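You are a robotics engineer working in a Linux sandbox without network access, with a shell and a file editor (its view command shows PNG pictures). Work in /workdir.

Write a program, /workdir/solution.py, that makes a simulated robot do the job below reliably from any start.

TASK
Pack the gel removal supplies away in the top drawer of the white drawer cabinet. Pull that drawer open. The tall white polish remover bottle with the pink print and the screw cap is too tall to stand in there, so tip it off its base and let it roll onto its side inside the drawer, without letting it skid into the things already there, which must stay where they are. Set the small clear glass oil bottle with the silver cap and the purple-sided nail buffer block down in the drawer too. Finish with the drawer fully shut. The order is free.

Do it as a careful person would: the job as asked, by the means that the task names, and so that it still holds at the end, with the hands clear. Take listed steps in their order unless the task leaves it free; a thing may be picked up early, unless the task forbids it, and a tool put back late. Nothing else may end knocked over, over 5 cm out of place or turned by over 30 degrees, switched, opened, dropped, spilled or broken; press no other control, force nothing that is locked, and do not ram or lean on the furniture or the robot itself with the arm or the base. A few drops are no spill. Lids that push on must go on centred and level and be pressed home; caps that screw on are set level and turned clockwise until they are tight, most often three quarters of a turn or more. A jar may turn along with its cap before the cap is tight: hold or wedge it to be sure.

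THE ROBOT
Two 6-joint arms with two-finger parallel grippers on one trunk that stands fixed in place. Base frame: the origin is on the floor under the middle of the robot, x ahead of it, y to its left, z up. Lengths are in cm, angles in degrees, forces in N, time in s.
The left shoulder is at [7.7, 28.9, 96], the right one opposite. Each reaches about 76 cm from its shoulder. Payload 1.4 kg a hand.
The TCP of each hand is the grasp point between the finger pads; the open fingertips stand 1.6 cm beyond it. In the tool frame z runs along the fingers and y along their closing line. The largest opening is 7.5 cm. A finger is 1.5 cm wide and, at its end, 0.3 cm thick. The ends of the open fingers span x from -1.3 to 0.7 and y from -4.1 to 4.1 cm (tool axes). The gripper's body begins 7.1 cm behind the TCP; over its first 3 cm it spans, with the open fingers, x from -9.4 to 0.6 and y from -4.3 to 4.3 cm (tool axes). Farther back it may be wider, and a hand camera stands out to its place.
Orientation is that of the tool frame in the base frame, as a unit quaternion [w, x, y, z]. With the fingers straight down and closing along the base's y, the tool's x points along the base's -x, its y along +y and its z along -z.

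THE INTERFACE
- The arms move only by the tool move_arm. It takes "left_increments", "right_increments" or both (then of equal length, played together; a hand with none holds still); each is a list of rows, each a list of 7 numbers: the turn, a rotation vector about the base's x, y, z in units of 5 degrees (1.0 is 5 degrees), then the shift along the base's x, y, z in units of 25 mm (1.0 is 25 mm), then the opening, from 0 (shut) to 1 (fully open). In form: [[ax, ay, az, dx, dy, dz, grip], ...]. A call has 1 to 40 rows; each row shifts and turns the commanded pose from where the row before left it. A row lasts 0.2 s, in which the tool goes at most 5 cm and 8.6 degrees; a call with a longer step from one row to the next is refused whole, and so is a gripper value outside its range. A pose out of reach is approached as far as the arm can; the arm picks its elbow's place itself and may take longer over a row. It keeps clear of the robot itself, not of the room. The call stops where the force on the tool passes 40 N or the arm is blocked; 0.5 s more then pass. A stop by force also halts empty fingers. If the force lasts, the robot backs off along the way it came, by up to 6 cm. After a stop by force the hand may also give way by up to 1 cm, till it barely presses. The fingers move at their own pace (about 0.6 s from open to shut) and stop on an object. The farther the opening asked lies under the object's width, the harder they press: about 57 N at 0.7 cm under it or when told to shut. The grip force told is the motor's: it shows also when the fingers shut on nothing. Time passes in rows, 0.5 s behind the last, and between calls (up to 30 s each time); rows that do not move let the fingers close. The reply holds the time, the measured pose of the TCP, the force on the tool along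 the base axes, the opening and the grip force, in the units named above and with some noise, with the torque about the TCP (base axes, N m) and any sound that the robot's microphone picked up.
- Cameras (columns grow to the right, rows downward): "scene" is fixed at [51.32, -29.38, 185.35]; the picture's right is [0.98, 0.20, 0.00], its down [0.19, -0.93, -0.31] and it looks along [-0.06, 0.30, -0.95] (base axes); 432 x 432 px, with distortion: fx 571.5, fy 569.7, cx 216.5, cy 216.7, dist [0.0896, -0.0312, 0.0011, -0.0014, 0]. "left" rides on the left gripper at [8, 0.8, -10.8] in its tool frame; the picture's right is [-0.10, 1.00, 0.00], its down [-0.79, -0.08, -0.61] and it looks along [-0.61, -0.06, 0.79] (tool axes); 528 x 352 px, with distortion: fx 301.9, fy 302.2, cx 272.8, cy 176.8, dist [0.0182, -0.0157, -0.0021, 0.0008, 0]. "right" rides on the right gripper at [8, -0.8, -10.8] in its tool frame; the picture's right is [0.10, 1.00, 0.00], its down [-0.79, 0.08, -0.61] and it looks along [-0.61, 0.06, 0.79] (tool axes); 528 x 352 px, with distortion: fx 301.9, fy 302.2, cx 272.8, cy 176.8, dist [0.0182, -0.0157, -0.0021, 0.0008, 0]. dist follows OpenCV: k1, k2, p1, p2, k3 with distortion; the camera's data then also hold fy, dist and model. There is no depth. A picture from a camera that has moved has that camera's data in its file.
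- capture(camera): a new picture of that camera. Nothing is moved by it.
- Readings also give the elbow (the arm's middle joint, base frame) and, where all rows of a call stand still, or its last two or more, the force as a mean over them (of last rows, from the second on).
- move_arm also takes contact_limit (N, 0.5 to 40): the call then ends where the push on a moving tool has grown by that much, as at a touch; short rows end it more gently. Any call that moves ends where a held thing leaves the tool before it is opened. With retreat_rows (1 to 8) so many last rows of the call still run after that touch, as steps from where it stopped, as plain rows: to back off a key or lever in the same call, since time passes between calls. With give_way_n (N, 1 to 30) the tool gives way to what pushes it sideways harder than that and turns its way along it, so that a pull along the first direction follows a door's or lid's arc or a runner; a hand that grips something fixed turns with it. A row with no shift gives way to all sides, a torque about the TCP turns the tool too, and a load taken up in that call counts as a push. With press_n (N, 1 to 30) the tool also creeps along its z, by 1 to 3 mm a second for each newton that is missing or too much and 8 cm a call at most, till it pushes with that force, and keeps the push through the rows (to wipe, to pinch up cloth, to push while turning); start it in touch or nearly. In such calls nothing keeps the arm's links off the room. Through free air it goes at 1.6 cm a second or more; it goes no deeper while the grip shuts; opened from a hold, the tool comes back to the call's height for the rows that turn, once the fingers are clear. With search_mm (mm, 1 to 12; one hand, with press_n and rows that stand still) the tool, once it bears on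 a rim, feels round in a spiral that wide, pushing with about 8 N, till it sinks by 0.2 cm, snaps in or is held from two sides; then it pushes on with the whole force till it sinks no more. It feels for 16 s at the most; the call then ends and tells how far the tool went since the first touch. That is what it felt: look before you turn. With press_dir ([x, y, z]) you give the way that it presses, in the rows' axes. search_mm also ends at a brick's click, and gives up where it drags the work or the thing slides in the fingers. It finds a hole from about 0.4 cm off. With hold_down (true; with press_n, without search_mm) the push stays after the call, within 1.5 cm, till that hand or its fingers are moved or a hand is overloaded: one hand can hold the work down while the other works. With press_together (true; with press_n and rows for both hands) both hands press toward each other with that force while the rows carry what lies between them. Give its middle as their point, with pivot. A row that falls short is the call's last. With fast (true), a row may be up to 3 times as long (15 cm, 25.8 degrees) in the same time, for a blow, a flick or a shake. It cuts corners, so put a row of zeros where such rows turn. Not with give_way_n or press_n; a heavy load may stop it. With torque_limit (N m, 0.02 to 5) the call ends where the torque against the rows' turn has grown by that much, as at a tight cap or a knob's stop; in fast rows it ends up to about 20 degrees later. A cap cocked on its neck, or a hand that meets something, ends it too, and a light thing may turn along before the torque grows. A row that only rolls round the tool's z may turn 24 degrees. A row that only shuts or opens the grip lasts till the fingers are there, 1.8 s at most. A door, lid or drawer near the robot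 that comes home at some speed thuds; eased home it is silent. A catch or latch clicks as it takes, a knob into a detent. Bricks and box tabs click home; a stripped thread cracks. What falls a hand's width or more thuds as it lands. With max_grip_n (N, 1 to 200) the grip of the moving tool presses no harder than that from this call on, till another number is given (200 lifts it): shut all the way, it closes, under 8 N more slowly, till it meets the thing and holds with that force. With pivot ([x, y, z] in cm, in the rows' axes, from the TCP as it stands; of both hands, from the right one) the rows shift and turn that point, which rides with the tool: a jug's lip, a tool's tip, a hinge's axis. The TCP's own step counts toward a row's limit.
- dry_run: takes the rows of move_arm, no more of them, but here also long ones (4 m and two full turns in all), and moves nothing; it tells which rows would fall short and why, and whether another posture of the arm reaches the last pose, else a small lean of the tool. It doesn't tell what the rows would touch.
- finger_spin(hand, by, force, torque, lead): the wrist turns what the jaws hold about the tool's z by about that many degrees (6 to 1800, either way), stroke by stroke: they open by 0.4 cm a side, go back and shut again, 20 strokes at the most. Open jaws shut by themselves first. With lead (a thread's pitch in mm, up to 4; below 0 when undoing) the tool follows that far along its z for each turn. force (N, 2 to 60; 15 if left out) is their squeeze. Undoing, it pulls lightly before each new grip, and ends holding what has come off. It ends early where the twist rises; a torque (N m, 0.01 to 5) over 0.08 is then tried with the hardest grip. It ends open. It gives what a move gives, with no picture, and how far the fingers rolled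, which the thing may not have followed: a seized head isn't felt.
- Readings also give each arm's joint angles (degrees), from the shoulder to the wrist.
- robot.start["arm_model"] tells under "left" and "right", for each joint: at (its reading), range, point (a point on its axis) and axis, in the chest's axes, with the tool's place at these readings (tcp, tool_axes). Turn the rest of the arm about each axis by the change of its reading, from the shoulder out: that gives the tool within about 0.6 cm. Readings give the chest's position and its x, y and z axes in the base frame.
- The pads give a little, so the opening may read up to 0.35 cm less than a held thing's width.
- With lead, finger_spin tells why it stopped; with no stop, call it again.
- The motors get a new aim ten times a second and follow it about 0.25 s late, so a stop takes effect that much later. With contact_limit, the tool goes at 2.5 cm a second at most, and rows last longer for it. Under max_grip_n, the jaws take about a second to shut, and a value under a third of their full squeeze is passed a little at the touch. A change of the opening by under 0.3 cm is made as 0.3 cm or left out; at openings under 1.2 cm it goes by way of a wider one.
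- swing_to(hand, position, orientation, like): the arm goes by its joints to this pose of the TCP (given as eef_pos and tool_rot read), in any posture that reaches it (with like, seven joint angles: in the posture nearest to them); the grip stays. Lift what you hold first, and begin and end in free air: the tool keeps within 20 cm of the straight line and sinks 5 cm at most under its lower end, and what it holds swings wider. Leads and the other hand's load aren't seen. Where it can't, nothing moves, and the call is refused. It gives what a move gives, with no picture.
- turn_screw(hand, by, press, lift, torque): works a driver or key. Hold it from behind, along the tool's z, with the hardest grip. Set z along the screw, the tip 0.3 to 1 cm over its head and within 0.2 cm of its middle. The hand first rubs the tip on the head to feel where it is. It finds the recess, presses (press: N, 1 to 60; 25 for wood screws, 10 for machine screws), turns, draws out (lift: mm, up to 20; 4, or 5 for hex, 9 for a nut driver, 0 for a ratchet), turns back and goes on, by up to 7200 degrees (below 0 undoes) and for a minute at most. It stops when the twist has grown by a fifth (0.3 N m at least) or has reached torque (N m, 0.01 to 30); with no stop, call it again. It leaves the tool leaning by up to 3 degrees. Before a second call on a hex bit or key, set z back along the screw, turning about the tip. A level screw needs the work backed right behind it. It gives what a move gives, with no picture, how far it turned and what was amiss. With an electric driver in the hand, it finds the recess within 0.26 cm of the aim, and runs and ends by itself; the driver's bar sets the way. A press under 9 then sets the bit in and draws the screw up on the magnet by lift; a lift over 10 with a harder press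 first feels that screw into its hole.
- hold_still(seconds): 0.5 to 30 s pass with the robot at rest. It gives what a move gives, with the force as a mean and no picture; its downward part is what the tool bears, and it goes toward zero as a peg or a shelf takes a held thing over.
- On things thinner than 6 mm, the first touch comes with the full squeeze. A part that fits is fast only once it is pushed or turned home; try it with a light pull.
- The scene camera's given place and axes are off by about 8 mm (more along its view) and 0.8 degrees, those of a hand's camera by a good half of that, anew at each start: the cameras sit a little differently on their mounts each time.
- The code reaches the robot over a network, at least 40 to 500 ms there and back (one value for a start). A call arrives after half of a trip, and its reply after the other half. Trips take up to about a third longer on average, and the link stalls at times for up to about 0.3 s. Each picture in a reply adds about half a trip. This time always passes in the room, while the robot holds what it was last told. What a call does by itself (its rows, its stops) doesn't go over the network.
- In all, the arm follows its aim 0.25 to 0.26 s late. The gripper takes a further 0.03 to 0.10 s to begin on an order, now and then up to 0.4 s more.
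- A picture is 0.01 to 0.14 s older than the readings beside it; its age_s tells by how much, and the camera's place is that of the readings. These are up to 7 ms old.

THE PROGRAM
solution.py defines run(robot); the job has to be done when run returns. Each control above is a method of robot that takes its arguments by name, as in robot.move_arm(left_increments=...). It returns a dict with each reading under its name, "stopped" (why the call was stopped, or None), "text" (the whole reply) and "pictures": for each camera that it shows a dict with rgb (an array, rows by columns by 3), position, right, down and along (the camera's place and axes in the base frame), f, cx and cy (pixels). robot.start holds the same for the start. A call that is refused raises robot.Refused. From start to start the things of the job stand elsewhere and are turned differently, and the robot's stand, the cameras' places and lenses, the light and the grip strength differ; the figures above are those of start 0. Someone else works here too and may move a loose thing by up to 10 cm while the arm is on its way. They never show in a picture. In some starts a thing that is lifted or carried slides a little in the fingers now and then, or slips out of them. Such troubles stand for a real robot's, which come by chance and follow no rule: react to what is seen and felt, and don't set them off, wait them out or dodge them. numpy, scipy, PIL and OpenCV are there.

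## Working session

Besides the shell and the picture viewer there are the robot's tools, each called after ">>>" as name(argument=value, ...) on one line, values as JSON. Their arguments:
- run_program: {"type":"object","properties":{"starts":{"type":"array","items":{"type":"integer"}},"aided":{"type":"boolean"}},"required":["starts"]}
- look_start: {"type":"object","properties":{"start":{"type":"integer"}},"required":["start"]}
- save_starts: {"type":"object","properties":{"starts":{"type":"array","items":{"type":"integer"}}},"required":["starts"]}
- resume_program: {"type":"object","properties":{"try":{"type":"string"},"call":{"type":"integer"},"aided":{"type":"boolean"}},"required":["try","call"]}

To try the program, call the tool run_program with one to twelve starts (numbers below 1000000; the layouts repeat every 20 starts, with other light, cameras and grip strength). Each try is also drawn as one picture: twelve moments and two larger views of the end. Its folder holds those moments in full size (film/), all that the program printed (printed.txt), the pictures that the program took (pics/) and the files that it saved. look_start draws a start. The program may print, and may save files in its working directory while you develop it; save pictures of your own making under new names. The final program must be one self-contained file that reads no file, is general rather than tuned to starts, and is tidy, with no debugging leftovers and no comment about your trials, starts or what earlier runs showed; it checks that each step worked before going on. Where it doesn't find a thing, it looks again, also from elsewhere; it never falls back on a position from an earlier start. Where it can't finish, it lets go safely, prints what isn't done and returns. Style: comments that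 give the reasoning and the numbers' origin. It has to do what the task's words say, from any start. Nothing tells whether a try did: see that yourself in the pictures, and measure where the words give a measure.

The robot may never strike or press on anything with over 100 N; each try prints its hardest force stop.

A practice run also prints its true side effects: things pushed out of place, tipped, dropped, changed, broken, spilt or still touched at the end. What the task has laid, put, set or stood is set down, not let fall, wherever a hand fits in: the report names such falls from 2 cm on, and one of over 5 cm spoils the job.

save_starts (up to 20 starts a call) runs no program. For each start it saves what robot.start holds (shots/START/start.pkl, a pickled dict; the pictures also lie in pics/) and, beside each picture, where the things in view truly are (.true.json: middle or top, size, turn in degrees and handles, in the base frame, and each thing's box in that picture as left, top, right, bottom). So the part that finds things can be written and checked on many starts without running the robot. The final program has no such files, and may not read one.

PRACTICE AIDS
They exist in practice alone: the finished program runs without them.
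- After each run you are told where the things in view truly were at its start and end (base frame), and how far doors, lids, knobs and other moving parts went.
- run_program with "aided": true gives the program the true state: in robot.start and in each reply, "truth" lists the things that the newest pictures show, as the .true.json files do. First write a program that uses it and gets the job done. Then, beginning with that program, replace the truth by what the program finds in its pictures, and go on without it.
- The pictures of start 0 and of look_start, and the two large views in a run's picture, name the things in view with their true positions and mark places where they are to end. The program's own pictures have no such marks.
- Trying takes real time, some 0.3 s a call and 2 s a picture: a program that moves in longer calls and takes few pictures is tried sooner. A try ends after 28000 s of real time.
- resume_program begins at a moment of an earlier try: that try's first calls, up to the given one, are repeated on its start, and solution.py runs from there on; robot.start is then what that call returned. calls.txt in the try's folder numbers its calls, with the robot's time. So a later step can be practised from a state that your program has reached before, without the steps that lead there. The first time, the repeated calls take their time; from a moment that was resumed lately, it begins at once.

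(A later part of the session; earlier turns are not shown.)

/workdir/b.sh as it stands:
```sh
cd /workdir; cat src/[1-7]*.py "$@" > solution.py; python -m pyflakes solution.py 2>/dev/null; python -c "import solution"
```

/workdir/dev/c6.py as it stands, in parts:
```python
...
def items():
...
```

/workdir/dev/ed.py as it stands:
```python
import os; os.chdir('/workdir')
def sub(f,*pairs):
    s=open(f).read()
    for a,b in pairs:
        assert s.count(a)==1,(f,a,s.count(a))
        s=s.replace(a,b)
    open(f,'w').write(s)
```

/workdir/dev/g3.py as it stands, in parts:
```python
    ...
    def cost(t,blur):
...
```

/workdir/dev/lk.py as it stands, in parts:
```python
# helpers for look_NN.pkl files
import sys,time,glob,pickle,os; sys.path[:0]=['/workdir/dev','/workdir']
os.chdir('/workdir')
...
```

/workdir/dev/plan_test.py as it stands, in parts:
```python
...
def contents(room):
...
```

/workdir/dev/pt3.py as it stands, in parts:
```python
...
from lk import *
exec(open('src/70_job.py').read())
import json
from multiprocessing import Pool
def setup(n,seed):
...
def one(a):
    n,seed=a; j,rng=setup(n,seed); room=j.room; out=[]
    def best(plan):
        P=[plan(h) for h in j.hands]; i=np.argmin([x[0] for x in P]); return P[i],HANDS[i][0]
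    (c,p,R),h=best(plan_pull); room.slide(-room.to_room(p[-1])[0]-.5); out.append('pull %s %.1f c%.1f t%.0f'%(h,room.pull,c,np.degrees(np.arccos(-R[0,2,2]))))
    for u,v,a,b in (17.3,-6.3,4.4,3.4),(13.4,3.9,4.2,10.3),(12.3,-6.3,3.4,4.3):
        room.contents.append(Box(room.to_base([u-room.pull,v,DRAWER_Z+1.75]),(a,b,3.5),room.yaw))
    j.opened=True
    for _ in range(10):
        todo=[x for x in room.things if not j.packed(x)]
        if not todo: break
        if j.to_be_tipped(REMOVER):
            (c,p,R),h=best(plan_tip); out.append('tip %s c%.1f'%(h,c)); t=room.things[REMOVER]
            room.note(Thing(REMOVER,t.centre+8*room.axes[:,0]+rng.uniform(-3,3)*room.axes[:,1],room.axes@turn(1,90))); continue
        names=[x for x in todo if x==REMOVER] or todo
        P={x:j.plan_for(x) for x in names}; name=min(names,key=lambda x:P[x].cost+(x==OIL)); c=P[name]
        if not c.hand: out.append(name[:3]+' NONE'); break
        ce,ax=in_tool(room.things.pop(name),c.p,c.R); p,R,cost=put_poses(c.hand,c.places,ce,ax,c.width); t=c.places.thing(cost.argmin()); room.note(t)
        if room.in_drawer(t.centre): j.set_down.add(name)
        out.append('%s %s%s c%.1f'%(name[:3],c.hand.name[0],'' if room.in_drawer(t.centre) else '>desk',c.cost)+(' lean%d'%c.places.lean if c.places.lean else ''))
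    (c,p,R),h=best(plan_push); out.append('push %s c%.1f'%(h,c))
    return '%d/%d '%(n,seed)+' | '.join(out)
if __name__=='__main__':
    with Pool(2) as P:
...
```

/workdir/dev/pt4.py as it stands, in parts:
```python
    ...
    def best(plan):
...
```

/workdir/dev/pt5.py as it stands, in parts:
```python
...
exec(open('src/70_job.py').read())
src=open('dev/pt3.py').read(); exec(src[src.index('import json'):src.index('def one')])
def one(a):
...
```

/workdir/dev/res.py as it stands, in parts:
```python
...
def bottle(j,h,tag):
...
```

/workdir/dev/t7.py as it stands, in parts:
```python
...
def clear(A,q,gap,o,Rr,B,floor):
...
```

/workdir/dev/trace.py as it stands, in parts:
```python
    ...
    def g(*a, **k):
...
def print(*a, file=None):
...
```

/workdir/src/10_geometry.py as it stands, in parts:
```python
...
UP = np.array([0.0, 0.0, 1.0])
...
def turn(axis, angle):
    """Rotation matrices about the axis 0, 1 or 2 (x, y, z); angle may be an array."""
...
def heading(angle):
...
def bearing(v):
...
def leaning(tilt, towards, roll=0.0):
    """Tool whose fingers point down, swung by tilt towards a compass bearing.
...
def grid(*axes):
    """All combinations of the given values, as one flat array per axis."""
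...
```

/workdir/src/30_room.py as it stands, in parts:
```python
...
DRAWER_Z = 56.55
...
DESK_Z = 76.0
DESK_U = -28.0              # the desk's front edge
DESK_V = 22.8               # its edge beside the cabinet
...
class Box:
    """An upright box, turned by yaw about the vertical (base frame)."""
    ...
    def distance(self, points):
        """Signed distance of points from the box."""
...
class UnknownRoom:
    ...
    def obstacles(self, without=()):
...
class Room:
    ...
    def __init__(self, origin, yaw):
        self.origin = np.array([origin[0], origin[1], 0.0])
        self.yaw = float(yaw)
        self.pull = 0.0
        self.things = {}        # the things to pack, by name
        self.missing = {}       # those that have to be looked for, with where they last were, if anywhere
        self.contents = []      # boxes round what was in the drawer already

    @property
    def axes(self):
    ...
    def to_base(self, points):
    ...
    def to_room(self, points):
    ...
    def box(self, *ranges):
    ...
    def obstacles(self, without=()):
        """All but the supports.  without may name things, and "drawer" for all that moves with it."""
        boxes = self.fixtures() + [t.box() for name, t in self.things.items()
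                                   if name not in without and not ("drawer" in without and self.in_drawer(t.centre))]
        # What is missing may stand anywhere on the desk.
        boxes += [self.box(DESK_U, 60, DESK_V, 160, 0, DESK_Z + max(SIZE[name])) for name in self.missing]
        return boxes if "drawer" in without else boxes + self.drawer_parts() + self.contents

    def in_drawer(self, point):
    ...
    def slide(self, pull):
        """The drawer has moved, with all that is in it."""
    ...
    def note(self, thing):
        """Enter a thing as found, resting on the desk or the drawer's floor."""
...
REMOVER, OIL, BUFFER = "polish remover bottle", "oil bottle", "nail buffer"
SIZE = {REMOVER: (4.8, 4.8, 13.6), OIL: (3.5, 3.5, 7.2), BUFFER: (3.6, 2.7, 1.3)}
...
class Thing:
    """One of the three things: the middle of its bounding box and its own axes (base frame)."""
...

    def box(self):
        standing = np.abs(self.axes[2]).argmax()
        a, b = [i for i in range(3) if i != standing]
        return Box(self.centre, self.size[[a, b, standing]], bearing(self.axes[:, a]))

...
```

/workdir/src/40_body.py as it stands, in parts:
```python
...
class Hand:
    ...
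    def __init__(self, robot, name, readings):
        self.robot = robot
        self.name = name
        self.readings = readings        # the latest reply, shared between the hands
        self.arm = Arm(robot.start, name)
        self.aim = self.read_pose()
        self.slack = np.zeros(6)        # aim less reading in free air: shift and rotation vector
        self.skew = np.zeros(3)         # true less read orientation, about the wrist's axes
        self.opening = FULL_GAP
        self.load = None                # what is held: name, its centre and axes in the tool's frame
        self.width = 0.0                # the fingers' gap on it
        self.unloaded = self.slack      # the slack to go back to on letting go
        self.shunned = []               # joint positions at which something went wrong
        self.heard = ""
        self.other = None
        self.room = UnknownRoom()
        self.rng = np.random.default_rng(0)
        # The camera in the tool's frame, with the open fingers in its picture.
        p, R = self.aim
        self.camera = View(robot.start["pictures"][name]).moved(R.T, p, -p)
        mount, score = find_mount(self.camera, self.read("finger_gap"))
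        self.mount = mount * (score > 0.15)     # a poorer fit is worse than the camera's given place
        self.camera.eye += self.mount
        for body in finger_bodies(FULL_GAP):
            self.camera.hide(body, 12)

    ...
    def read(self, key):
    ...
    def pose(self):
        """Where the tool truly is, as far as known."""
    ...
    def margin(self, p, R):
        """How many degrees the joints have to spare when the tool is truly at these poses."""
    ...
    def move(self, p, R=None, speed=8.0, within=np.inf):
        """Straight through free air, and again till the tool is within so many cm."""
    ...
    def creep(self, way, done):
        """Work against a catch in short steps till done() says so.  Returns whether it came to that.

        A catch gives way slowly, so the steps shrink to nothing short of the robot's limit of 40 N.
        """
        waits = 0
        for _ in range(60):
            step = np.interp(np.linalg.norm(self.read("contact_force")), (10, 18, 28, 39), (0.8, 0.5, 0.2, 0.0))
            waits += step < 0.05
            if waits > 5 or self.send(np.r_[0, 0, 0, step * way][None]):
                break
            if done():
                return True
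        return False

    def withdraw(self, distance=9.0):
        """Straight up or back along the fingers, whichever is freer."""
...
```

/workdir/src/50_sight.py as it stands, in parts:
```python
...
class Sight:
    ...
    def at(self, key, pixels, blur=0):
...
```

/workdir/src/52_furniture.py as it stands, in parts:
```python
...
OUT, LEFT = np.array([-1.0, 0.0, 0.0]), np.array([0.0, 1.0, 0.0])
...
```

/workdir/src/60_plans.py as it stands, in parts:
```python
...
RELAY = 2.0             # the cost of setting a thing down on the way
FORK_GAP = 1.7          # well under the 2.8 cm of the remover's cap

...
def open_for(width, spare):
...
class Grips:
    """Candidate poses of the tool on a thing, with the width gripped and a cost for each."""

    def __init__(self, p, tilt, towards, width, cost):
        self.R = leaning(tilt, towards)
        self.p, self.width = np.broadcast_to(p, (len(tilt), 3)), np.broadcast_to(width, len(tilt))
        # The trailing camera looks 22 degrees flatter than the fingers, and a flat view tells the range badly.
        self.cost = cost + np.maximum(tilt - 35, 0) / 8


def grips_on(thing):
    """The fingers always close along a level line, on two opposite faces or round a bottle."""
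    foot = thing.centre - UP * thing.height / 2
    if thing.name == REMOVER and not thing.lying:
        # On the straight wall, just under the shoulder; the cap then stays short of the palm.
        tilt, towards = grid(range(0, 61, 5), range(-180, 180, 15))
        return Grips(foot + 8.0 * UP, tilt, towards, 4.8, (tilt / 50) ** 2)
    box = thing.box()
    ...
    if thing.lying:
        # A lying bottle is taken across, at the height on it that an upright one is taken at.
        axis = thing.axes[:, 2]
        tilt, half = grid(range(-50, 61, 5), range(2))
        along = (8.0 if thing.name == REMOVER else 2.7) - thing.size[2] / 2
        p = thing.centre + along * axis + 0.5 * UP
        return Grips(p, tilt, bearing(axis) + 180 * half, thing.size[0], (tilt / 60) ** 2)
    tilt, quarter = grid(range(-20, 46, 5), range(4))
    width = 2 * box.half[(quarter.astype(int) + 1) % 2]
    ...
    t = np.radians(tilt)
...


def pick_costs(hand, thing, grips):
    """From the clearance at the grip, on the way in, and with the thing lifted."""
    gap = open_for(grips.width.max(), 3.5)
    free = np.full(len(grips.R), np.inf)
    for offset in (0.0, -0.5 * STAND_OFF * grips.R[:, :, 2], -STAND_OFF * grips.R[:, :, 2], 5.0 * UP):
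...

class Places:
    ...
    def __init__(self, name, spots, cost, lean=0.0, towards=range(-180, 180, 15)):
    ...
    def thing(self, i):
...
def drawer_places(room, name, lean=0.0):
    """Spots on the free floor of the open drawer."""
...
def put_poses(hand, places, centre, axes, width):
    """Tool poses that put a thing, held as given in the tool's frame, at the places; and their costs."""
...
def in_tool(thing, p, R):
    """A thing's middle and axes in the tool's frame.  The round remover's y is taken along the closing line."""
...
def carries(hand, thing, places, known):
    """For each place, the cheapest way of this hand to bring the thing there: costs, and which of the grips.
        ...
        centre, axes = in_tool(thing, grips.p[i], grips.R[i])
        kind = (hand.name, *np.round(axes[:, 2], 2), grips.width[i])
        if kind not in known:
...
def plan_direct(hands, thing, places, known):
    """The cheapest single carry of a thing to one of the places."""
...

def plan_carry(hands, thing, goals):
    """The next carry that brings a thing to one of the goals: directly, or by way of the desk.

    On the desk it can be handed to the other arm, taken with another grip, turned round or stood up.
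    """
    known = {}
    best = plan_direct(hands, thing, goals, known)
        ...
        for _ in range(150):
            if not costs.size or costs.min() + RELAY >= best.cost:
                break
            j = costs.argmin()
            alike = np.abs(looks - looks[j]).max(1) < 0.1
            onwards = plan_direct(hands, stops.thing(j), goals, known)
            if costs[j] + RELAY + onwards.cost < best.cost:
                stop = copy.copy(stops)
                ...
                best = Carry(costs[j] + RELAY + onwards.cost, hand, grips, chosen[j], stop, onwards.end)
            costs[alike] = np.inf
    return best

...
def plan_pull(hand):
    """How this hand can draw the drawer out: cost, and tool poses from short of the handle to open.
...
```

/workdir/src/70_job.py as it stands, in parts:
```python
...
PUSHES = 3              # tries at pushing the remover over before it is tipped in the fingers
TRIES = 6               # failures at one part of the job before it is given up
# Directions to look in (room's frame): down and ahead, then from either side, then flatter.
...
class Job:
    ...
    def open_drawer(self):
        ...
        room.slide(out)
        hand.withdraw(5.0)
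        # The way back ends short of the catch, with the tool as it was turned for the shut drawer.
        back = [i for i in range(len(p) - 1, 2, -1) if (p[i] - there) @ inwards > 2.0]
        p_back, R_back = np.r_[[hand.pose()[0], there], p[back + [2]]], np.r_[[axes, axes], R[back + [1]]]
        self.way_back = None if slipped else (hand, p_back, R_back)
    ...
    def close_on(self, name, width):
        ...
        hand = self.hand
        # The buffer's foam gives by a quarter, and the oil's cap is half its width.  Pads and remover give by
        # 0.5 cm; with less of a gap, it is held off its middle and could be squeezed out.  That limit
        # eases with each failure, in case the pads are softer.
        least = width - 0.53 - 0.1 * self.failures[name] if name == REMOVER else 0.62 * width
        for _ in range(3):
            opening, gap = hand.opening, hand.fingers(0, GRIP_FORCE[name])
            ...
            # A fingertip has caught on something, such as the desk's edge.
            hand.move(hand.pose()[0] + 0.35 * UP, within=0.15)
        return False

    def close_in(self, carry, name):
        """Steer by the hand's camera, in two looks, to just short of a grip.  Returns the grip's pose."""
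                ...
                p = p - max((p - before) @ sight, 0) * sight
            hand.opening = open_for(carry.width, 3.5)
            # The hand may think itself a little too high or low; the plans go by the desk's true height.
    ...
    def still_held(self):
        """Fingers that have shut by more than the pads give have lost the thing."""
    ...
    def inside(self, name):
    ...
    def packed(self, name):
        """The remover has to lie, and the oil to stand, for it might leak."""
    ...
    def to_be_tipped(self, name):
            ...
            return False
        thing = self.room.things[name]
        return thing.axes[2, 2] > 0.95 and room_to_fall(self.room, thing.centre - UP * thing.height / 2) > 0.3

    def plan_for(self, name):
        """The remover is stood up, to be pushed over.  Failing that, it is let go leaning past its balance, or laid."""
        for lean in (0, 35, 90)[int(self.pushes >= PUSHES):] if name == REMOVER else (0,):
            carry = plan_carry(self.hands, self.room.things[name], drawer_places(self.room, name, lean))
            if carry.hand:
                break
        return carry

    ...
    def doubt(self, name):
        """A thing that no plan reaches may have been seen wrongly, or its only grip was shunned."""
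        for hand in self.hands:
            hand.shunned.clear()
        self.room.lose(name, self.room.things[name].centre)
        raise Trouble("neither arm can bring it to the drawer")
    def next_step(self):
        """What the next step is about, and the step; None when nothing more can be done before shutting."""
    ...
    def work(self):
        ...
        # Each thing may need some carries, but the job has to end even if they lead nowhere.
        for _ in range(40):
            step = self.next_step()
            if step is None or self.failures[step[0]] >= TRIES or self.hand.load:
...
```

```bash
cd /workdir && cat > /tmp/ed5.py <<'EOF'
import sys; sys.path.insert(0,'/workdir/dev')
from ed import sub
sub('/workdir/src/70_job.py',
('TRIES = 6               # failures','TRIES = 8               # failures'),
('for _ in range(40):\n            step = self.next_step()','for _ in range(60):\n            step = self.next_step()'),
('''        # The buffer's foam gives by a quarter, and the oil's cap is half its width.  Pads and remover give by
        # 0.5 cm; with less of a gap, it is held off its middle and could be squeezed out.  That limit
        # eases with each failure, in case the pads are softer.
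        least = width - 0.53 - 0.1 * self.failures[name] if name == REMOVER else 0.62 * width
''','''        # The buffer's foam gives by a quarter, and the oil's cap is half its width.  Pads and remover give by
        # up to 0.6 cm; with less of a gap, it is held off its middle and could be squeezed out.  That limit
        # eases with each grip that it has ruled out, in case the pads are softer.
        least = width - 0.55 - 0.1 * self.failures["grip", name] if name == REMOVER else 0.62 * width
'''),
('''            hand.move(hand.pose()[0] + 0.35 * UP, within=0.15)
        return False
''','''            hand.move(hand.pose()[0] + 0.35 * UP, within=0.15)
        self.failures["grip", name] += 1
        return False
'''))
EOF
python /tmp/ed5.py; sh b.sh dev/trace.py
cat > dev/pt6.py <<'EOF'
# offline: whole job after a thing has fallen somewhere; args: kind(pol|oil|nai) where(desk|drawer) seeds
from lk import *
exec(open('src/70_job.py').read())
src=open('dev/pt3.py').read(); exec(src[src.index('import json'):src.index('def one')])
G=plan_carry.__globals__; G['find_mount']=lambda v,g:(np.zeros(3),0)
def fall(room,name,where,rng):
    t=room.things.pop(name)
    for _ in range(500):
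        a=rng.uniform(0,360); lying=name==REMOVER or name==OIL and rng.uniform()<.7
        if where=='desk':
            far={REMOVER:rng.uniform(6,14),OIL:rng.uniform(2,8),BUFFER:rng.uniform(0,8)}[name]
            c=t.centre+far*heading(a+rng.normal()*25); c[2]=DESK_Z; u,v,_=room.to_room(c)
            if u<DESK_U+1.5 or v<DESK_V+1.5: continue
        else: c=room.to_base([rng.uniform(-20,0),rng.uniform(-8,13),DRAWER_Z])
        x=Thing(name,c,turn(2,a)@turn(1,90*lying)); x.centre[2]+=x.height/2
        pts=x.centre+(np.stack(grid(*[np.linspace(-1,1,7)]*3),-1)*x.size/2)@x.axes.T
        if min(b.distance(pts).min() for b in room.obstacles())>0: break
    room.note(x); return '%s at %s yaw %.0f%s'%(name[:3],room.to_room(x.centre)[:2].round(1),a,' lying'*lying)
def one(a):
    kind,where,seed=a; n=seed%20; j,rng=setup(n,seed); room=j.room; out=[]; t0=time.process_time()
    name=next(x for x in SIZE if x.startswith(kind))
    c,p,R=min([plan_pull(h) for h in j.hands],key=lambda x:x[0]); room.slide(-room.to_room(p[-1])[0]-.5)
    for u,v,a,b in (17.3,-6.3,4.4,3.4),(13.4,3.9,4.2,10.3),(12.3,-6.3,3.4,4.3):
        room.contents.append(Box(room.to_base([u-room.pull,v,DRAWER_Z+1.75]),(a,b,3.5),room.yaw))
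    j.opened=True
    if name!=REMOVER:
        room.note(Thing(REMOVER,room.to_base([30.3-room.pull,rng.uniform(5,11),DRAWER_Z]),room.axes@turn(1,90))); j.set_down.add(REMOVER)
    head=fall(room,name,where,rng)
    def tip():
        t=room.things[REMOVER]; room.note(Thing(REMOVER,t.centre+8*room.axes[:,0],room.axes@turn(1,90)))
    def carry(name,c):
        j.set_down.discard(name)
        ce,ax=in_tool(room.things.pop(name),c.p,c.R); p,R,cost=put_poses(c.hand,c.places,ce,ax,c.width); t=c.places.thing(cost.argmin()); room.note(t)
        if c.places.lean==35: room.note(Thing(name,t.centre+3*room.axes[:,0],room.axes@turn(1,90)))
        if room.in_drawer(t.centre): j.set_down.add(name)
        out.append('%s %s%s c%.1f'%(name[:3],c.hand.name[0],'' if room.in_drawer(t.centre) else '>desk',c.cost)+(' lean%d'%c.places.lean if c.places.lean else ''))
    def doubt(name): out.append(name[:3]+' NONE'); j.failures[name]+=3
    j.tip=tip; j.carry=carry; j.doubt=doubt
    if not os.environ.get('FULL'): j.cost_after=lambda *a:0
    for _ in range(14):
        s=j.next_step()
        if not s: break
        s[1]()
    left=[x[:3] for x in SIZE if not j.packed(x)]
    return bool(left),'%d/%d %s: '%(n,seed,head)+' | '.join(out)+' LEFT %s'%left
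if __name__=='__main__':
    with Pool(2) as P:
        bad=tot=0
        for f,r in P.imap(one,[(sys.argv[1],sys.argv[2],s) for s in eval(sys.argv[3])]):
            tot+=1; bad+=f
            if f or os.environ.get('V'): print(r[:200],flush=True)
        print(sys.argv[1:3],'failed',bad,'of',tot)
EOF
export OMP_NUM_THREADS=1 OPENBLAS_NUM_THREADS=1; (python dev/pt6.py pol desk "range(1,61)"; python dev/pt6.py oil desk "range(1,41)";  python dev/pt6.py pol drawer "range(1,21)"; python dev/pt6.py oil drawer "range(1,31)"; python dev/pt6.py nai drawer "range(1,21)") > /tmp/pt6.txt 2>&1; cat /tmp/pt6.txt
```

```text
Still running in the background as job /tmp/bash_jobs.1000/bb11b88df132 (pid 14862).
```

```bash
cd /workdir; cat /tmp/pt6.txt; ls /tmp/bash_jobs.1000/bb11b88df132; pgrep -af pt6 | head; grep -n "TRIES =\|\"grip\"" src/70_job.py
```

```text
6/6 pol at [-10.9  37. ] yaw 132 lying: nai l>desk c3.6 | nai r c1.4 | pol NONE | pol NONE | pol NONE | oil NONE | oil NONE | oil NONE LEFT ['pol', 'oil']
11/11 pol at [-20.6  49.3] yaw 147 lying: oil l>desk c2.6 | oil r c0.2 | pol NONE | pol NONE | pol NONE | nai NONE | nai NONE | nai NONE LEFT ['pol', 'nai']
14/14 pol at [-4.3 49.8] yaw 93 lying: oil l c0.6 | nai l c5.3 | pol NONE | pol NONE | pol NONE LEFT ['pol']
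18/18 pol at [-5.3 48.3] yaw 281 lying: oil l>desk c2.8 | oil r c0.6 | nai l>desk c3.7 | nai r c0.4 | pol NONE | pol NONE | pol NONE LEFT ['pol']
1/21 pol at [-1.1 41.4] yaw 285 lying: oil l c2.6 | nai l>desk c2.6 | nai r c0.4 | pol NONE | pol NONE | pol NONE LEFT ['pol']
2/22 pol at [-21.   38.6] yaw 123 lying: pol NONE | pol NONE | pol NONE | oil NONE | oil NONE | oil NONE | nai NONE | nai NONE | nai NONE LEFT ['pol', 'oil', 'nai']
6/26 pol at [-3.5 37.3] yaw 73 lying: oil l c1.8 | nai l>desk c3.1 | nai r c0.7 | pol NONE | pol NONE | pol NONE LEFT ['pol']
14/34 pol at [-9.7 52.9] yaw 101 lying: nai l c0.7 | pol NONE | pol NONE | pol NONE | oil NONE | oil NONE | oil NONE LEFT ['pol', 'oil']
5/45 pol at [-21.3  36.2] yaw 119 lying: oil l c0.4 | pol NONE | pol NONE | pol NONE | nai NONE | nai NONE | nai NONE LEFT ['pol', 'nai']
9/49 pol at [-18.1  60.7] yaw 33 lying: nai l c0.7 | pol NONE | pol NONE | pol NONE | oil NONE | oil NONE | oil NONE LEFT ['pol', 'oil']
['pol', 'desk'] failed 10 of 60
2/2 oil at [-12.2  36.4] yaw 329 lying: nai r c3.0 | oil NONE | oil NONE | oil NONE LEFT ['oil']
4/4 oil at [-10.7  50. ] yaw 45 lying: nai l>desk c3.2 | nai r c1.0 | oil NONE | oil NONE | oil NONE LEFT ['oil']
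6/6 oil at [-14.1  32.6] yaw 301 lying: oil NONE | oil NONE | oil NONE | nai NONE | nai NONE | nai NONE LEFT ['oil', 'nai']
8/8 oil at [-12.8  44.6] yaw 319 lying: nai l>desk c4.0 | nai r c1.5 | oil NONE | oil NONE | oil NONE LEFT ['oil']
pid
stderr
stdout
waiter
13:TRIES = 8               # failures at one part of the job before it is given up
309:        least = width - 0.55 - 0.1 * self.failures["grip", name] if name == REMOVER else 0.62 * width
319:        self.failures["grip", name] += 1
```

```bash
cd /workdir; tail -n +12 /tmp/pt6.txt | sed 's/\(... NONE | \)\+/NONE /g' | cut -c1-110
cat > dev/pt7.py <<'EOF'
# diagnose one pt6 case: pick feasibility and onward feasibility
src=open('dev/pt6.py').read(); exec(src[:src.index('def one')])
def state(kind,where,seed):
    n=seed%20; j,rng=setup(n,seed); room=j.room
    name=next(x for x in SIZE if x.startswith(kind))
    c,p,R=min([plan_pull(h) for h in j.hands],key=lambda x:x[0]); room.slide(-room.to_room(p[-1])[0]-.5)
    for u,v,a,b in (17.3,-6.3,4.4,3.4),(13.4,3.9,4.2,10.3),(12.3,-6.3,3.4,4.3):
        room.contents.append(Box(room.to_base([u-room.pull,v,DRAWER_Z+1.75]),(a,b,3.5),room.yaw))
    if name!=REMOVER:
        room.note(Thing(REMOVER,room.to_base([30.3-room.pull,rng.uniform(5,11),DRAWER_Z]),room.axes@turn(1,90))); j.set_down.add(REMOVER)
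    return j,name,fall(room,name,where,rng)
if __name__=='__main__':
  for a in sys.argv[1:]:
    kind,where,seed=a.split(','); j,name,head=state(kind,where,int(seed)); room=j.room
    if where=='desk':
        for x in list(room.things):
            if x!=name and not j.inside(x): del room.things[x]
    t=room.things[name]; g=grips_on(t); out=[]
    for h in j.hands:
        c=pick_costs(h,t,g); ok=np.isfinite(c)
        out.append('%s reach %d picks %d'%(h.name[0],(h.margin(g.p,g.R)>2).sum(),ok.sum()))
        if ok.any(): out.append(' '.join('%s%d:%d'%(m.__name__[:4],l,np.isfinite(carries(h,t,m(room,name,l),{})[0]).sum()) for m,l in((desk_places,0),(desk_places,90),(drawer_places,0))))
    print(a,head,'|',' | '.join(out))
EOF
export OMP_NUM_THREADS=1 OPENBLAS_NUM_THREADS=1; python dev/pt7.py pol,desk,14 pol,desk,18 pol,desk,21 pol,desk,26 oil,desk,2 oil,desk,4 oil,desk,6 oil,desk,8
```

```text
2/2 oil at [-12.2  36.4] yaw 329 lying: nai r c3.0 | NONE oil NONE LEFT ['oil']
4/4 oil at [-10.7  50. ] yaw 45 lying: nai l>desk c3.2 | nai r c1.0 | NONE oil NONE LEFT ['oil']
6/6 oil at [-14.1  32.6] yaw 301 lying: NONE nai NONE LEFT ['oil', 'nai']
8/8 oil at [-12.8  44.6] yaw 319 lying: nai l>desk c4.0 | nai r c1.5 | NONE oil NONE LEFT ['oil']
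['oil', 'desk'] failed 4 of 40
2/2 pol at [-1.7 -1.4] yaw 76 lying: oil l c2.5 | nai l>desk c3.7 | nai r c1.3 | NONE pol NONE LEFT ['pol']
3/3 pol at [-1.6  3.7] yaw 76 lying: oil l c0.8 | nai l>desk c5.4 | nai r c3.0 | NONE pol NONE LEFT ['pol']
4/4 pol at [-3.1  4.2] yaw 323 lying: oil l c2.9 | nai l>desk c3.4 | nai r c1.2 | NONE pol NONE LEFT ['pol']
6/6 pol at [-3.3  3.4] yaw 62 lying: oil l c1.9 | nai l>desk c5.0 | nai r c2.8 | NONE pol NONE LEFT ['pol']
8/8 pol at [-2.3  2.6] yaw 55 lying: oil l c1.8 | nai l>desk c4.9 | nai r c2.7 | NONE pol NONE LEFT ['pol']
11/11 pol at [-15.6   7.9] yaw 147 lying: oil l>desk c2.7 | oil r c0.3 | nai r c5.6 | NONE pol NONE LEFT ['pol
12/12 pol at [-3.   2.7] yaw 130 lying: nai l>desk c2.6 | nai r c0.4 | oil l>desk c2.6 | oil r c0.4 | NONE pol
14/14 pol at [-5.5  6.8] yaw 93 lying: oil l c0.9 | nai l>desk c5.6 | nai r c3.2 | NONE pol NONE LEFT ['pol']
16/16 pol at [-8.5  1.4] yaw 96 lying: oil l c4.4 | nai l>desk c7.7 | nai r c5.3 | NONE pol NONE LEFT ['pol']
17/17 pol at [-7.2  6.3] yaw 280 lying: oil l>desk c2.6 | oil r c0.4 | nai l>desk c3.4 | nai r c1.1 | NONE pol
['pol', 'drawer'] failed 10 of 20
5/5 oil at [-0.5  4.1] yaw 243: nai l>desk c3.9 | nai r c1.5 | NONE oil NONE LEFT ['oil']
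6/6 oil at [-14.1  -0.2] yaw 301 lying: nai l>desk c4.1 | nai r c1.7 | NONE oil NONE LEFT ['oil']
7/7 oil at [-4.2 -2.9] yaw 156 lying: nai l c4.4 | NONE oil NONE LEFT ['oil']
8/8 oil at [-14.2  -4.7] yaw 319 lying: nai l>desk c4.2 | nai r c2.0 | NONE oil NONE LEFT ['oil']
10/10 oil at [-2.5 -7.2] yaw 233 lying: nai l>desk c2.6 | nai r c0.4 | NONE oil NONE LEFT ['oil']
11/11 oil at [-8.6  1.1] yaw 78: nai l>desk c4.4 | nai r c2.1 | NONE oil NONE LEFT ['oil']
12/12 oil at [-6.2 11.2] yaw 166 lying: nai l>desk c2.6 | nai r c0.4 | NONE oil NONE LEFT ['oil']
13/13 oil at [-4.9 -2.2] yaw 282 lying: nai l>desk c6.3 | nai r c3.9 | NONE oil NONE LEFT ['oil']
14/14 oil at [-11.1  11.9] yaw 260: nai l>desk c4.6 | nai r c2.1 | NONE oil NONE LEFT ['oil']
15/15 oil at [-14.5   3.6] yaw 329 lying: nai l c0.3 | NONE oil NONE LEFT ['oil']
16/16 oil at [-14.7   4. ] yaw 336 lying: nai l>desk c4.2 | nai r c1.8 | NONE oil NONE LEFT ['oil']
17/17 oil at [-6.4 -2.4] yaw 280 lying: nai l>desk c3.4 | nai r c1.1 | NONE oil NONE LEFT ['oil']
18/18 oil at [-17.8   6. ] yaw 94 lying: nai l>desk c2.9 | nai r c0.4 | NONE oil NONE LEFT ['oil']
0/20 oil at [-9.1 -2.9] yaw 22 lying: nai r c5.2 | NONE oil NONE LEFT ['oil']
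3/23 oil at [-8.7 -1.2] yaw 291 lying: nai l c5.2 | NONE oil NONE LEFT ['oil']
4/24 oil at [-10.6  -0.1] yaw 237 lying: nai l>desk c3.2 | nai r c1.0 | NONE oil NONE LEFT ['oil']
5/25 oil at [-16.7   2.3] yaw 267 lying: nai l>desk c4.3 | nai r c1.9 | NONE oil NONE LEFT ['oil']
6/26 oil at [-8.4  0.5] yaw 356 lying: nai l>desk c3.6 | nai r c1.2 | NONE oil NONE LEFT ['oil']
7/27 oil at [-16.3  12.5] yaw 267 lying: nai l>desk c4.5 | nai r c2.1 | NONE oil NONE LEFT ['oil']
9/29 oil at [-9.3 -7.2] yaw 233 lying: nai l c2.2 | NONE oil NONE LEFT ['oil']
10/30 oil at [-3.6  5.2] yaw 344 lying: nai l>desk c2.9 | nai r c0.4 | NONE oil NONE LEFT ['oil']
['oil', 'drawer'] failed 21 of 30
1/1 nai at [-3.9  6.3] yaw 81: oil l>desk c2.6 | oil r c0.4 | NONE nai NONE LEFT ['nai']
2/2 nai at [-17.    1.4] yaw 175: oil l>desk c3.0 | oil r c0.8 | NONE nai NONE LEFT ['nai']
3/3 nai at [-15.   -2.5] yaw 192: oil l>desk c3.7 | oil r c1.5 | NONE nai NONE LEFT ['nai']
4/4 nai at [-16.1  10.8] yaw 45: oil l>desk c3.0 | oil r c0.8 | NONE nai NONE LEFT ['nai']
6/6 nai at [-9.1 -1.8] yaw 301: oil l>desk c4.5 | oil r c2.3 | NONE nai NONE LEFT ['nai']
7/7 nai at [-6.7 11.3] yaw 87: oil l>desk c4.1 | oil r c1.7 | NONE nai NONE LEFT ['nai']
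8/8 nai at [-9.9 -1.9] yaw 319: oil l>desk c4.0 | oil r c1.7 | NONE nai NONE LEFT ['nai']
9/9 nai at [-11.9   2.7] yaw 314: oil l>desk c5.4 | oil r c3.1 | NONE nai NONE LEFT ['nai']
10/10 nai at [-14.8  10.3] yaw 233: oil l>desk c2.6 | oil r c0.4 | NONE nai NONE LEFT ['nai']
11/11 nai at [-12.6  -7.6] yaw 278: oil l>desk c3.0 | oil r c0.6 | NONE nai NONE LEFT ['nai']
13/13 nai at [-4.3 -6.4] yaw 224: oil l c5.1 | NONE nai NONE LEFT ['nai']
14/14 nai at [-5.9  1.3] yaw 260: oil l c5.2 | NONE nai NONE LEFT ['nai']
17/17 nai at [-18.    6.1] yaw 359: oil l>desk c2.6 | oil r c0.4 | NONE nai NONE LEFT ['nai']
0/20 nai at [-17.9   3.4] yaw 22: oil l>desk c2.8 | oil r c0.6 | NONE nai NONE LEFT ['nai']
['nai', 'drawer'] failed 14 of 20Traceback (most recent call last):
  File "/workdir/dev/pt7.py", line 2, in <module>
    src=open('dev/pt6.py').read(); exec(src[:src.index('def one')])
                                   ~~~~^^^^^^^^^^^^^^^^^^^^^^^^^^^^
  File "<string>", line 4
    src=open('dev/pt3.py').read(); exec(src[src.index('import json'):src.index('
                                                                               ^
SyntaxError: unterminated string literal (detected at line 4)
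```

```bash
cd /workdir && sed -i "s/exec(src\[:src.index('def one')\])/exec(src[:src.index('def one(a)')])/" dev/pt7.py; export OMP_NUM_THREADS=1 OPENBLAS_NUM_THREADS=1; python dev/pt7.py pol,desk,14 pol,desk,18 pol,desk,21 pol,desk,26 oil,desk,2 oil,desk,4 oil,desk,6 oil,desk,8 nai,drawer,2 nai,drawer,3 nai,drawer,6 nai,drawer,9 oil,drawer,11 oil,drawer,15 oil,drawer,26 2>&1 | tail -20
```

```text
pol,desk,14 pol at [-4.3 49.8] yaw 93 lying | l reach 0 picks 0 | r reach 0 picks 0
pol,desk,18 pol at [-5.3 48.3] yaw 281 lying | l reach 14 picks 0 | r reach 0 picks 0
pol,desk,21 pol at [-1.1 41.4] yaw 285 lying | l reach 7 picks 0 | r reach 0 picks 0
pol,desk,26 pol at [-3.5 37.3] yaw 73 lying | l reach 0 picks 0 | r reach 0 picks 0
oil,desk,2 oil at [-12.2  36.4] yaw 329 lying | l reach 13 picks 10 | desk0:0 desk90:227 draw0:0 | r reach 0 picks 0
oil,desk,4 oil at [-10.7  50. ] yaw 45 lying | l reach 13 picks 10 | desk0:0 desk90:240 draw0:0 | r reach 0 picks 0
oil,desk,6 oil at [-14.1  32.6] yaw 301 lying | l reach 16 picks 12 | desk0:0 desk90:248 draw0:0 | r reach 0 picks 0
oil,desk,8 oil at [-12.8  44.6] yaw 319 lying | l reach 15 picks 11 | desk0:0 desk90:241 draw0:0 | r reach 0 picks 0
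nai,drawer,2 nai at [-17.    1.4] yaw 175 | l reach 2 picks 0 | r reach 27 picks 0
nai,drawer,3 nai at [-15.   -2.5] yaw 192 | l reach 8 picks 0 | r reach 35 picks 0
nai,drawer,6 nai at [-9.1 -1.8] yaw 301 | l reach 0 picks 0 | r reach 7 picks 1 | desk0:10 desk90:0 draw0:213
nai,drawer,9 nai at [-11.9   2.7] yaw 314 | l reach 4 picks 0 | r reach 10 picks 0
oil,drawer,11 oil at [-8.6  1.1] yaw 78 | l reach 0 picks 0 | r reach 6 picks 0
oil,drawer,15 oil at [-14.5   3.6] yaw 329 lying | l reach 15 picks 0 | r reach 0 picks 0
oil,drawer,26 oil at [-8.4  0.5] yaw 356 lying | l reach 0 picks 0 | r reach 10 picks 0
```

```bash
cd /workdir && rm -rf src_bak_047 && cp -r src src_bak_047 && cat > /tmp/ed6.py <<'EOF'
import sys; sys.path.insert(0,'/workdir/dev')
from ed import sub
sub('/workdir/src/60_plans.py',
('''    def __init__(self, p, tilt, towards, width, cost):
        self.R = leaning(tilt, towards)
''','''    def __init__(self, p, tilt, towards, width, cost, aside=0.0):
        self.R = turn(2, towards) @ turn(0, aside) @ leaning(tilt, 0.0)
'''),
('''    """The fingers always close along a level line, on two opposite faces or round a bottle."""
''','''    """The fingers close on two opposite faces, along a level line, or round the remover."""
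'''),
('''        # A lying bottle is taken across, at the height on it that an upright one is taken at.
        axis = thing.axes[:, 2]
        tilt, half = grid(range(-50, 61, 5), range(2))
        along = (8.0 if thing.name == REMOVER else 2.7) - thing.size[2] / 2
        p = thing.centre + along * axis + 0.5 * UP
        return Grips(p, tilt, bearing(axis) + 180 * half, thing.size[0], (tilt / 60) ** 2)
''','''        # A lying bottle is taken across, best where an upright one is taken.  The round remover also
        # lets the hand lean aside, to reach farther, till at 20 degrees the lower fingertip meets the desk.
        heights, asides = ((8.0, 5.5), range(-20, 21, 10)) if thing.name == REMOVER else ([2.7], [0])
        tilt, half, height, aside = grid(range(-50, 61, 5), range(2), heights, asides)
        axis = thing.axes[:, 2]
        towards = bearing(axis) + 180 * half
        over = (turn(2, towards) @ turn(0, aside))[:, :, 2]
        p = thing.centre + (height[:, None] - thing.size[2] / 2) * axis + 0.5 * over
        cost = (tilt / 60) ** 2 + (aside / 12) ** 2 + (heights[0] - height) / 3
        return Grips(p, tilt, towards, thing.size[0], cost, aside)
'''),
('''    gap = open_for(grips.width.max(), 3.5)
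''','''    gap = open_for(grips.width.max(), PICK_SPARE - hand.room.leeway)
'''),
('''FORK_GAP = 1.7 ''','''PICK_SPARE = 3.5        # the fingers come down this much wider than a thing
FORK_GAP = 1.7 '''),
('''*np.round(axes[:, 2], 2), grips.width[i])''','''*np.round(axes[:, 2], 2), *np.round(centre, 1), grips.width[i])'''),
('''def plan_carry(hands, thing, goals):
    """The next carry that brings a thing to one of the goals: directly, or by way of the desk.

    On the desk it can be handed to the other arm, taken with another grip, turned round or stood up.
    """
''','''def plan_carry(hands, thing, goals, twice=False):
    """The next carry that brings a thing to one of the goals: directly, or by way of the desk, once or twice.

    On the desk it can be handed to the other arm, taken with another grip, turned round or stood up.
    """
'''),
('''            if not costs.size or costs.min() + RELAY >= best.cost:
                break
''','''            # The search for a way with two stops is slow, so it tries each bearing once and takes the first.
            if not costs.size or costs.min() + RELAY >= best.cost or twice and best.hand:
                break
'''),
('''            onwards = plan_direct(hands, stops.thing(j), goals, known)
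''','''            there = stops.thing(j)
            onwards = plan_carry(hands, there, goals) if twice else plan_direct(hands, there, goals, known)
'''),
('''            costs[alike] = np.inf
''','''            costs[ways == ways[j] if twice else alike] = np.inf
'''))
sub('/workdir/src/30_room.py',
('''        self.contents = []      # boxes round what was in the drawer already
''','''        self.contents = []      # boxes round what was in the drawer already
        self.leeway = 0.0       # how far the hand may nudge one of the things to pack, to get at another
'''),
('''[t.box() for name, t in self.things.items()
                                   if name not in without''','''[t.box(self.leeway) for name, t in self.things.items()
                                   if name not in without'''),
('''    def box(self):
        standing''','''    def box(self, shrunk=0.0):
        standing'''),
('''self.size[[a, b, standing]], bearing''','''self.size[[a, b, standing]] - 2 * shrunk, bearing'''))
sub('/workdir/src/70_job.py',
('''open_for(carry.width, 3.5)''','''open_for(carry.width, PICK_SPARE - self.room.leeway)'''),
('''        hand.withdraw(5.0)
        self.still_held()
''','''        hand.withdraw(5.0)
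        room.leeway = 0.0
        self.still_held()
'''),
('''        for lean in (0, 35, 90)[int(self.pushes >= PUSHES):] if name == REMOVER else (0,):
            carry = plan_carry(self.hands, self.room.things[name], drawer_places(self.room, name, lean))
            if carry.hand:
                break
''','''        thing = self.room.things[name]
        leans = (0, 35, 90)[int(self.pushes >= PUSHES):] if name == REMOVER else [0]
        for twice, lean in itertools.product((False, True) if thing.lying else [False], leans):
            carry = plan_carry(self.hands, thing, drawer_places(self.room, name, lean), twice)
            if carry.hand:
                break
'''),
('''        """A thing that no plan reaches may have been seen wrongly, or its only grip was shunned."""
        for hand in self.hands:
            hand.shunned.clear()
''','''        """No plan reaches a thing: it was seen wrongly, its only grip is shunned, or it lies against another."""
        for hand in self.hands:
            hand.shunned.clear()
        self.room.leeway = min(self.room.leeway + 0.5, 1.5)
'''))
EOF
python /tmp/ed6.py; sh b.sh dev/trace.py
sed -i "s/def doubt(name): out.append(name\[:3\]+' NONE'); j.failures\[name\]+=3/def doubt(name): out.append(name[:3]+' NONE'); j.failures[name]+=2; room.leeway=min(room.leeway+.5,1.5)/; s/        j.set_down.discard(name)/        j.set_down.discard(name); room.leeway=0/; s/+' LEFT %s'%left/+' LEFT %s cpu %.0f'%(left,time.process_time()-t0)/" dev/pt6.py
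export OMP_NUM_THREADS=1 OPENBLAS_NUM_THREADS=1; V=1 timeout 560 python dev/pt6.py pol desk "(6,11,14,18,21,22,26,34,45,49)"
```

```text
6/6 pol at [-10.9  37. ] yaw 132 lying: pol l>desk c9.4 lean90 | pol l c1.7 | nai l>desk c3.7 | nai r c1.5 | oil l c5.1 LEFT [] cpu 25
11/11 pol at [-20.6  49.3] yaw 147 lying: pol l>desk c6.4 | pol r c0.4 | oil l>desk c2.6 | oil r c0.2 | nai l>desk c6.4 | nai r c4.0 LEFT [] cpu 42
14/14 pol at [-4.3 49.8] yaw 93 lying: pol l>desk c7.4 | pol l c0.3 | oil l c3.7 | nai l>desk c6.4 | nai r c4.0 LEFT [] cpu 35
18/18 pol at [-5.3 48.3] yaw 281 lying: pol l>desk c5.6 lean90 | pol l c2.0 | oil l>desk c2.8 | oil r c0.6 | nai l>desk c4.1 | nai r c1.6 LEFT [] cpu 39
1/21 pol at [-1.1 41.4] yaw 285 lying: pol l>desk c6.6 lean90 | pol l c2.0 | nai l>desk c2.6 | nai r c0.4 | oil l>desk c3.0 | oil r c0.8 LEFT [] cpu 40
2/22 pol at [-21.   38.6] yaw 123 lying: pol NONE | pol NONE | pol l>desk c7.7 | pol l c0.4 | nai r c3.2 | oil l>desk c3.4 | oil r c1.2 LEFT [] cpu 25
6/26 pol at [-3.5 37.3] yaw 73 lying: pol l>desk c5.2 lean90 | pol l c1.6 | nai l>desk c3.1 | nai r c0.7 | oil l>desk c3.8 | oil r c1.5 LEFT [] cpu 32
14/34 pol at [-9.7 52.9] yaw 101 lying: pol l>desk c9.7 lean90 | pol l c1.6 | nai l>desk c4.0 | nai r c1.5 | oil l c4.4 LEFT [] cpu 27
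5/45 pol at [-21.3  36.2] yaw 119 lying: pol l c7.7 | oil l c3.2 | nai l c5.9 LEFT [] cpu 20
9/49 pol at [-18.1  60.7] yaw 33 lying: nai l c0.7 | pol NONE | pol l>desk c10.1 lean90 | pol l c2.8 | oil l c3.0 LEFT [] cpu 25
['pol', 'desk'] failed 0 of 10
```

```bash
cd /workdir && export OMP_NUM_THREADS=1 OPENBLAS_NUM_THREADS=1; V=1 timeout 560 python dev/pt6.py oil desk "(2,4,6,8)"
```

```text
2/2 oil at [-12.2  36.4] yaw 329 lying: nai r c3.0 | oil l>desk c7.8 lean90 | oil l>desk c5.5 | oil r c3.2 LEFT [] cpu 34
4/4 oil at [-10.7  50. ] yaw 45 lying: nai l>desk c3.2 | nai r c1.0 | oil l>desk c7.1 lean90 | oil l>desk c4.8 | oil r c2.5 LEFT [] cpu 49
6/6 oil at [-14.1  32.6] yaw 301 lying: oil NONE | oil NONE | oil NONE | nai l>desk c9.6 | nai r c1.5 | oil l>desk c8.0 lean90 | oil l>desk c5.7 | oil r c3.4 LEFT [] cpu 50
8/8 oil at [-12.8  44.6] yaw 319 lying: nai l>desk c4.0 | nai r c1.5 | oil l>desk c8.0 lean90 | oil l>desk c5.7 | oil r c3.4 LEFT [] cpu 50
['oil', 'desk'] failed 0 of 4
```

```bash
cd /workdir && cat b.sh && ls src && wc -l src/* && sh b.sh dev/trace.py && python -c "import ast;ast.parse(open('solution.py').read())" && echo ok
```

```text
cd /workdir; cat src/[1-7]*.py "$@" > solution.py; python -m pyflakes solution.py 2>/dev/null; python -c "import solution"
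10_geometry.py
15_camera.py
20_arm.py
30_room.py
40_body.py
50_sight.py
52_furniture.py
55_find.py
60_plans.py
70_job.py
    86 src/10_geometry.py
    55 src/15_camera.py
   104 src/20_arm.py
   188 src/30_room.py
   318 src/40_body.py
   198 src/50_sight.py
   108 src/52_furniture.py
   104 src/55_find.py
   330 src/60_plans.py
   559 src/70_job.py
  2050 total
ok
```

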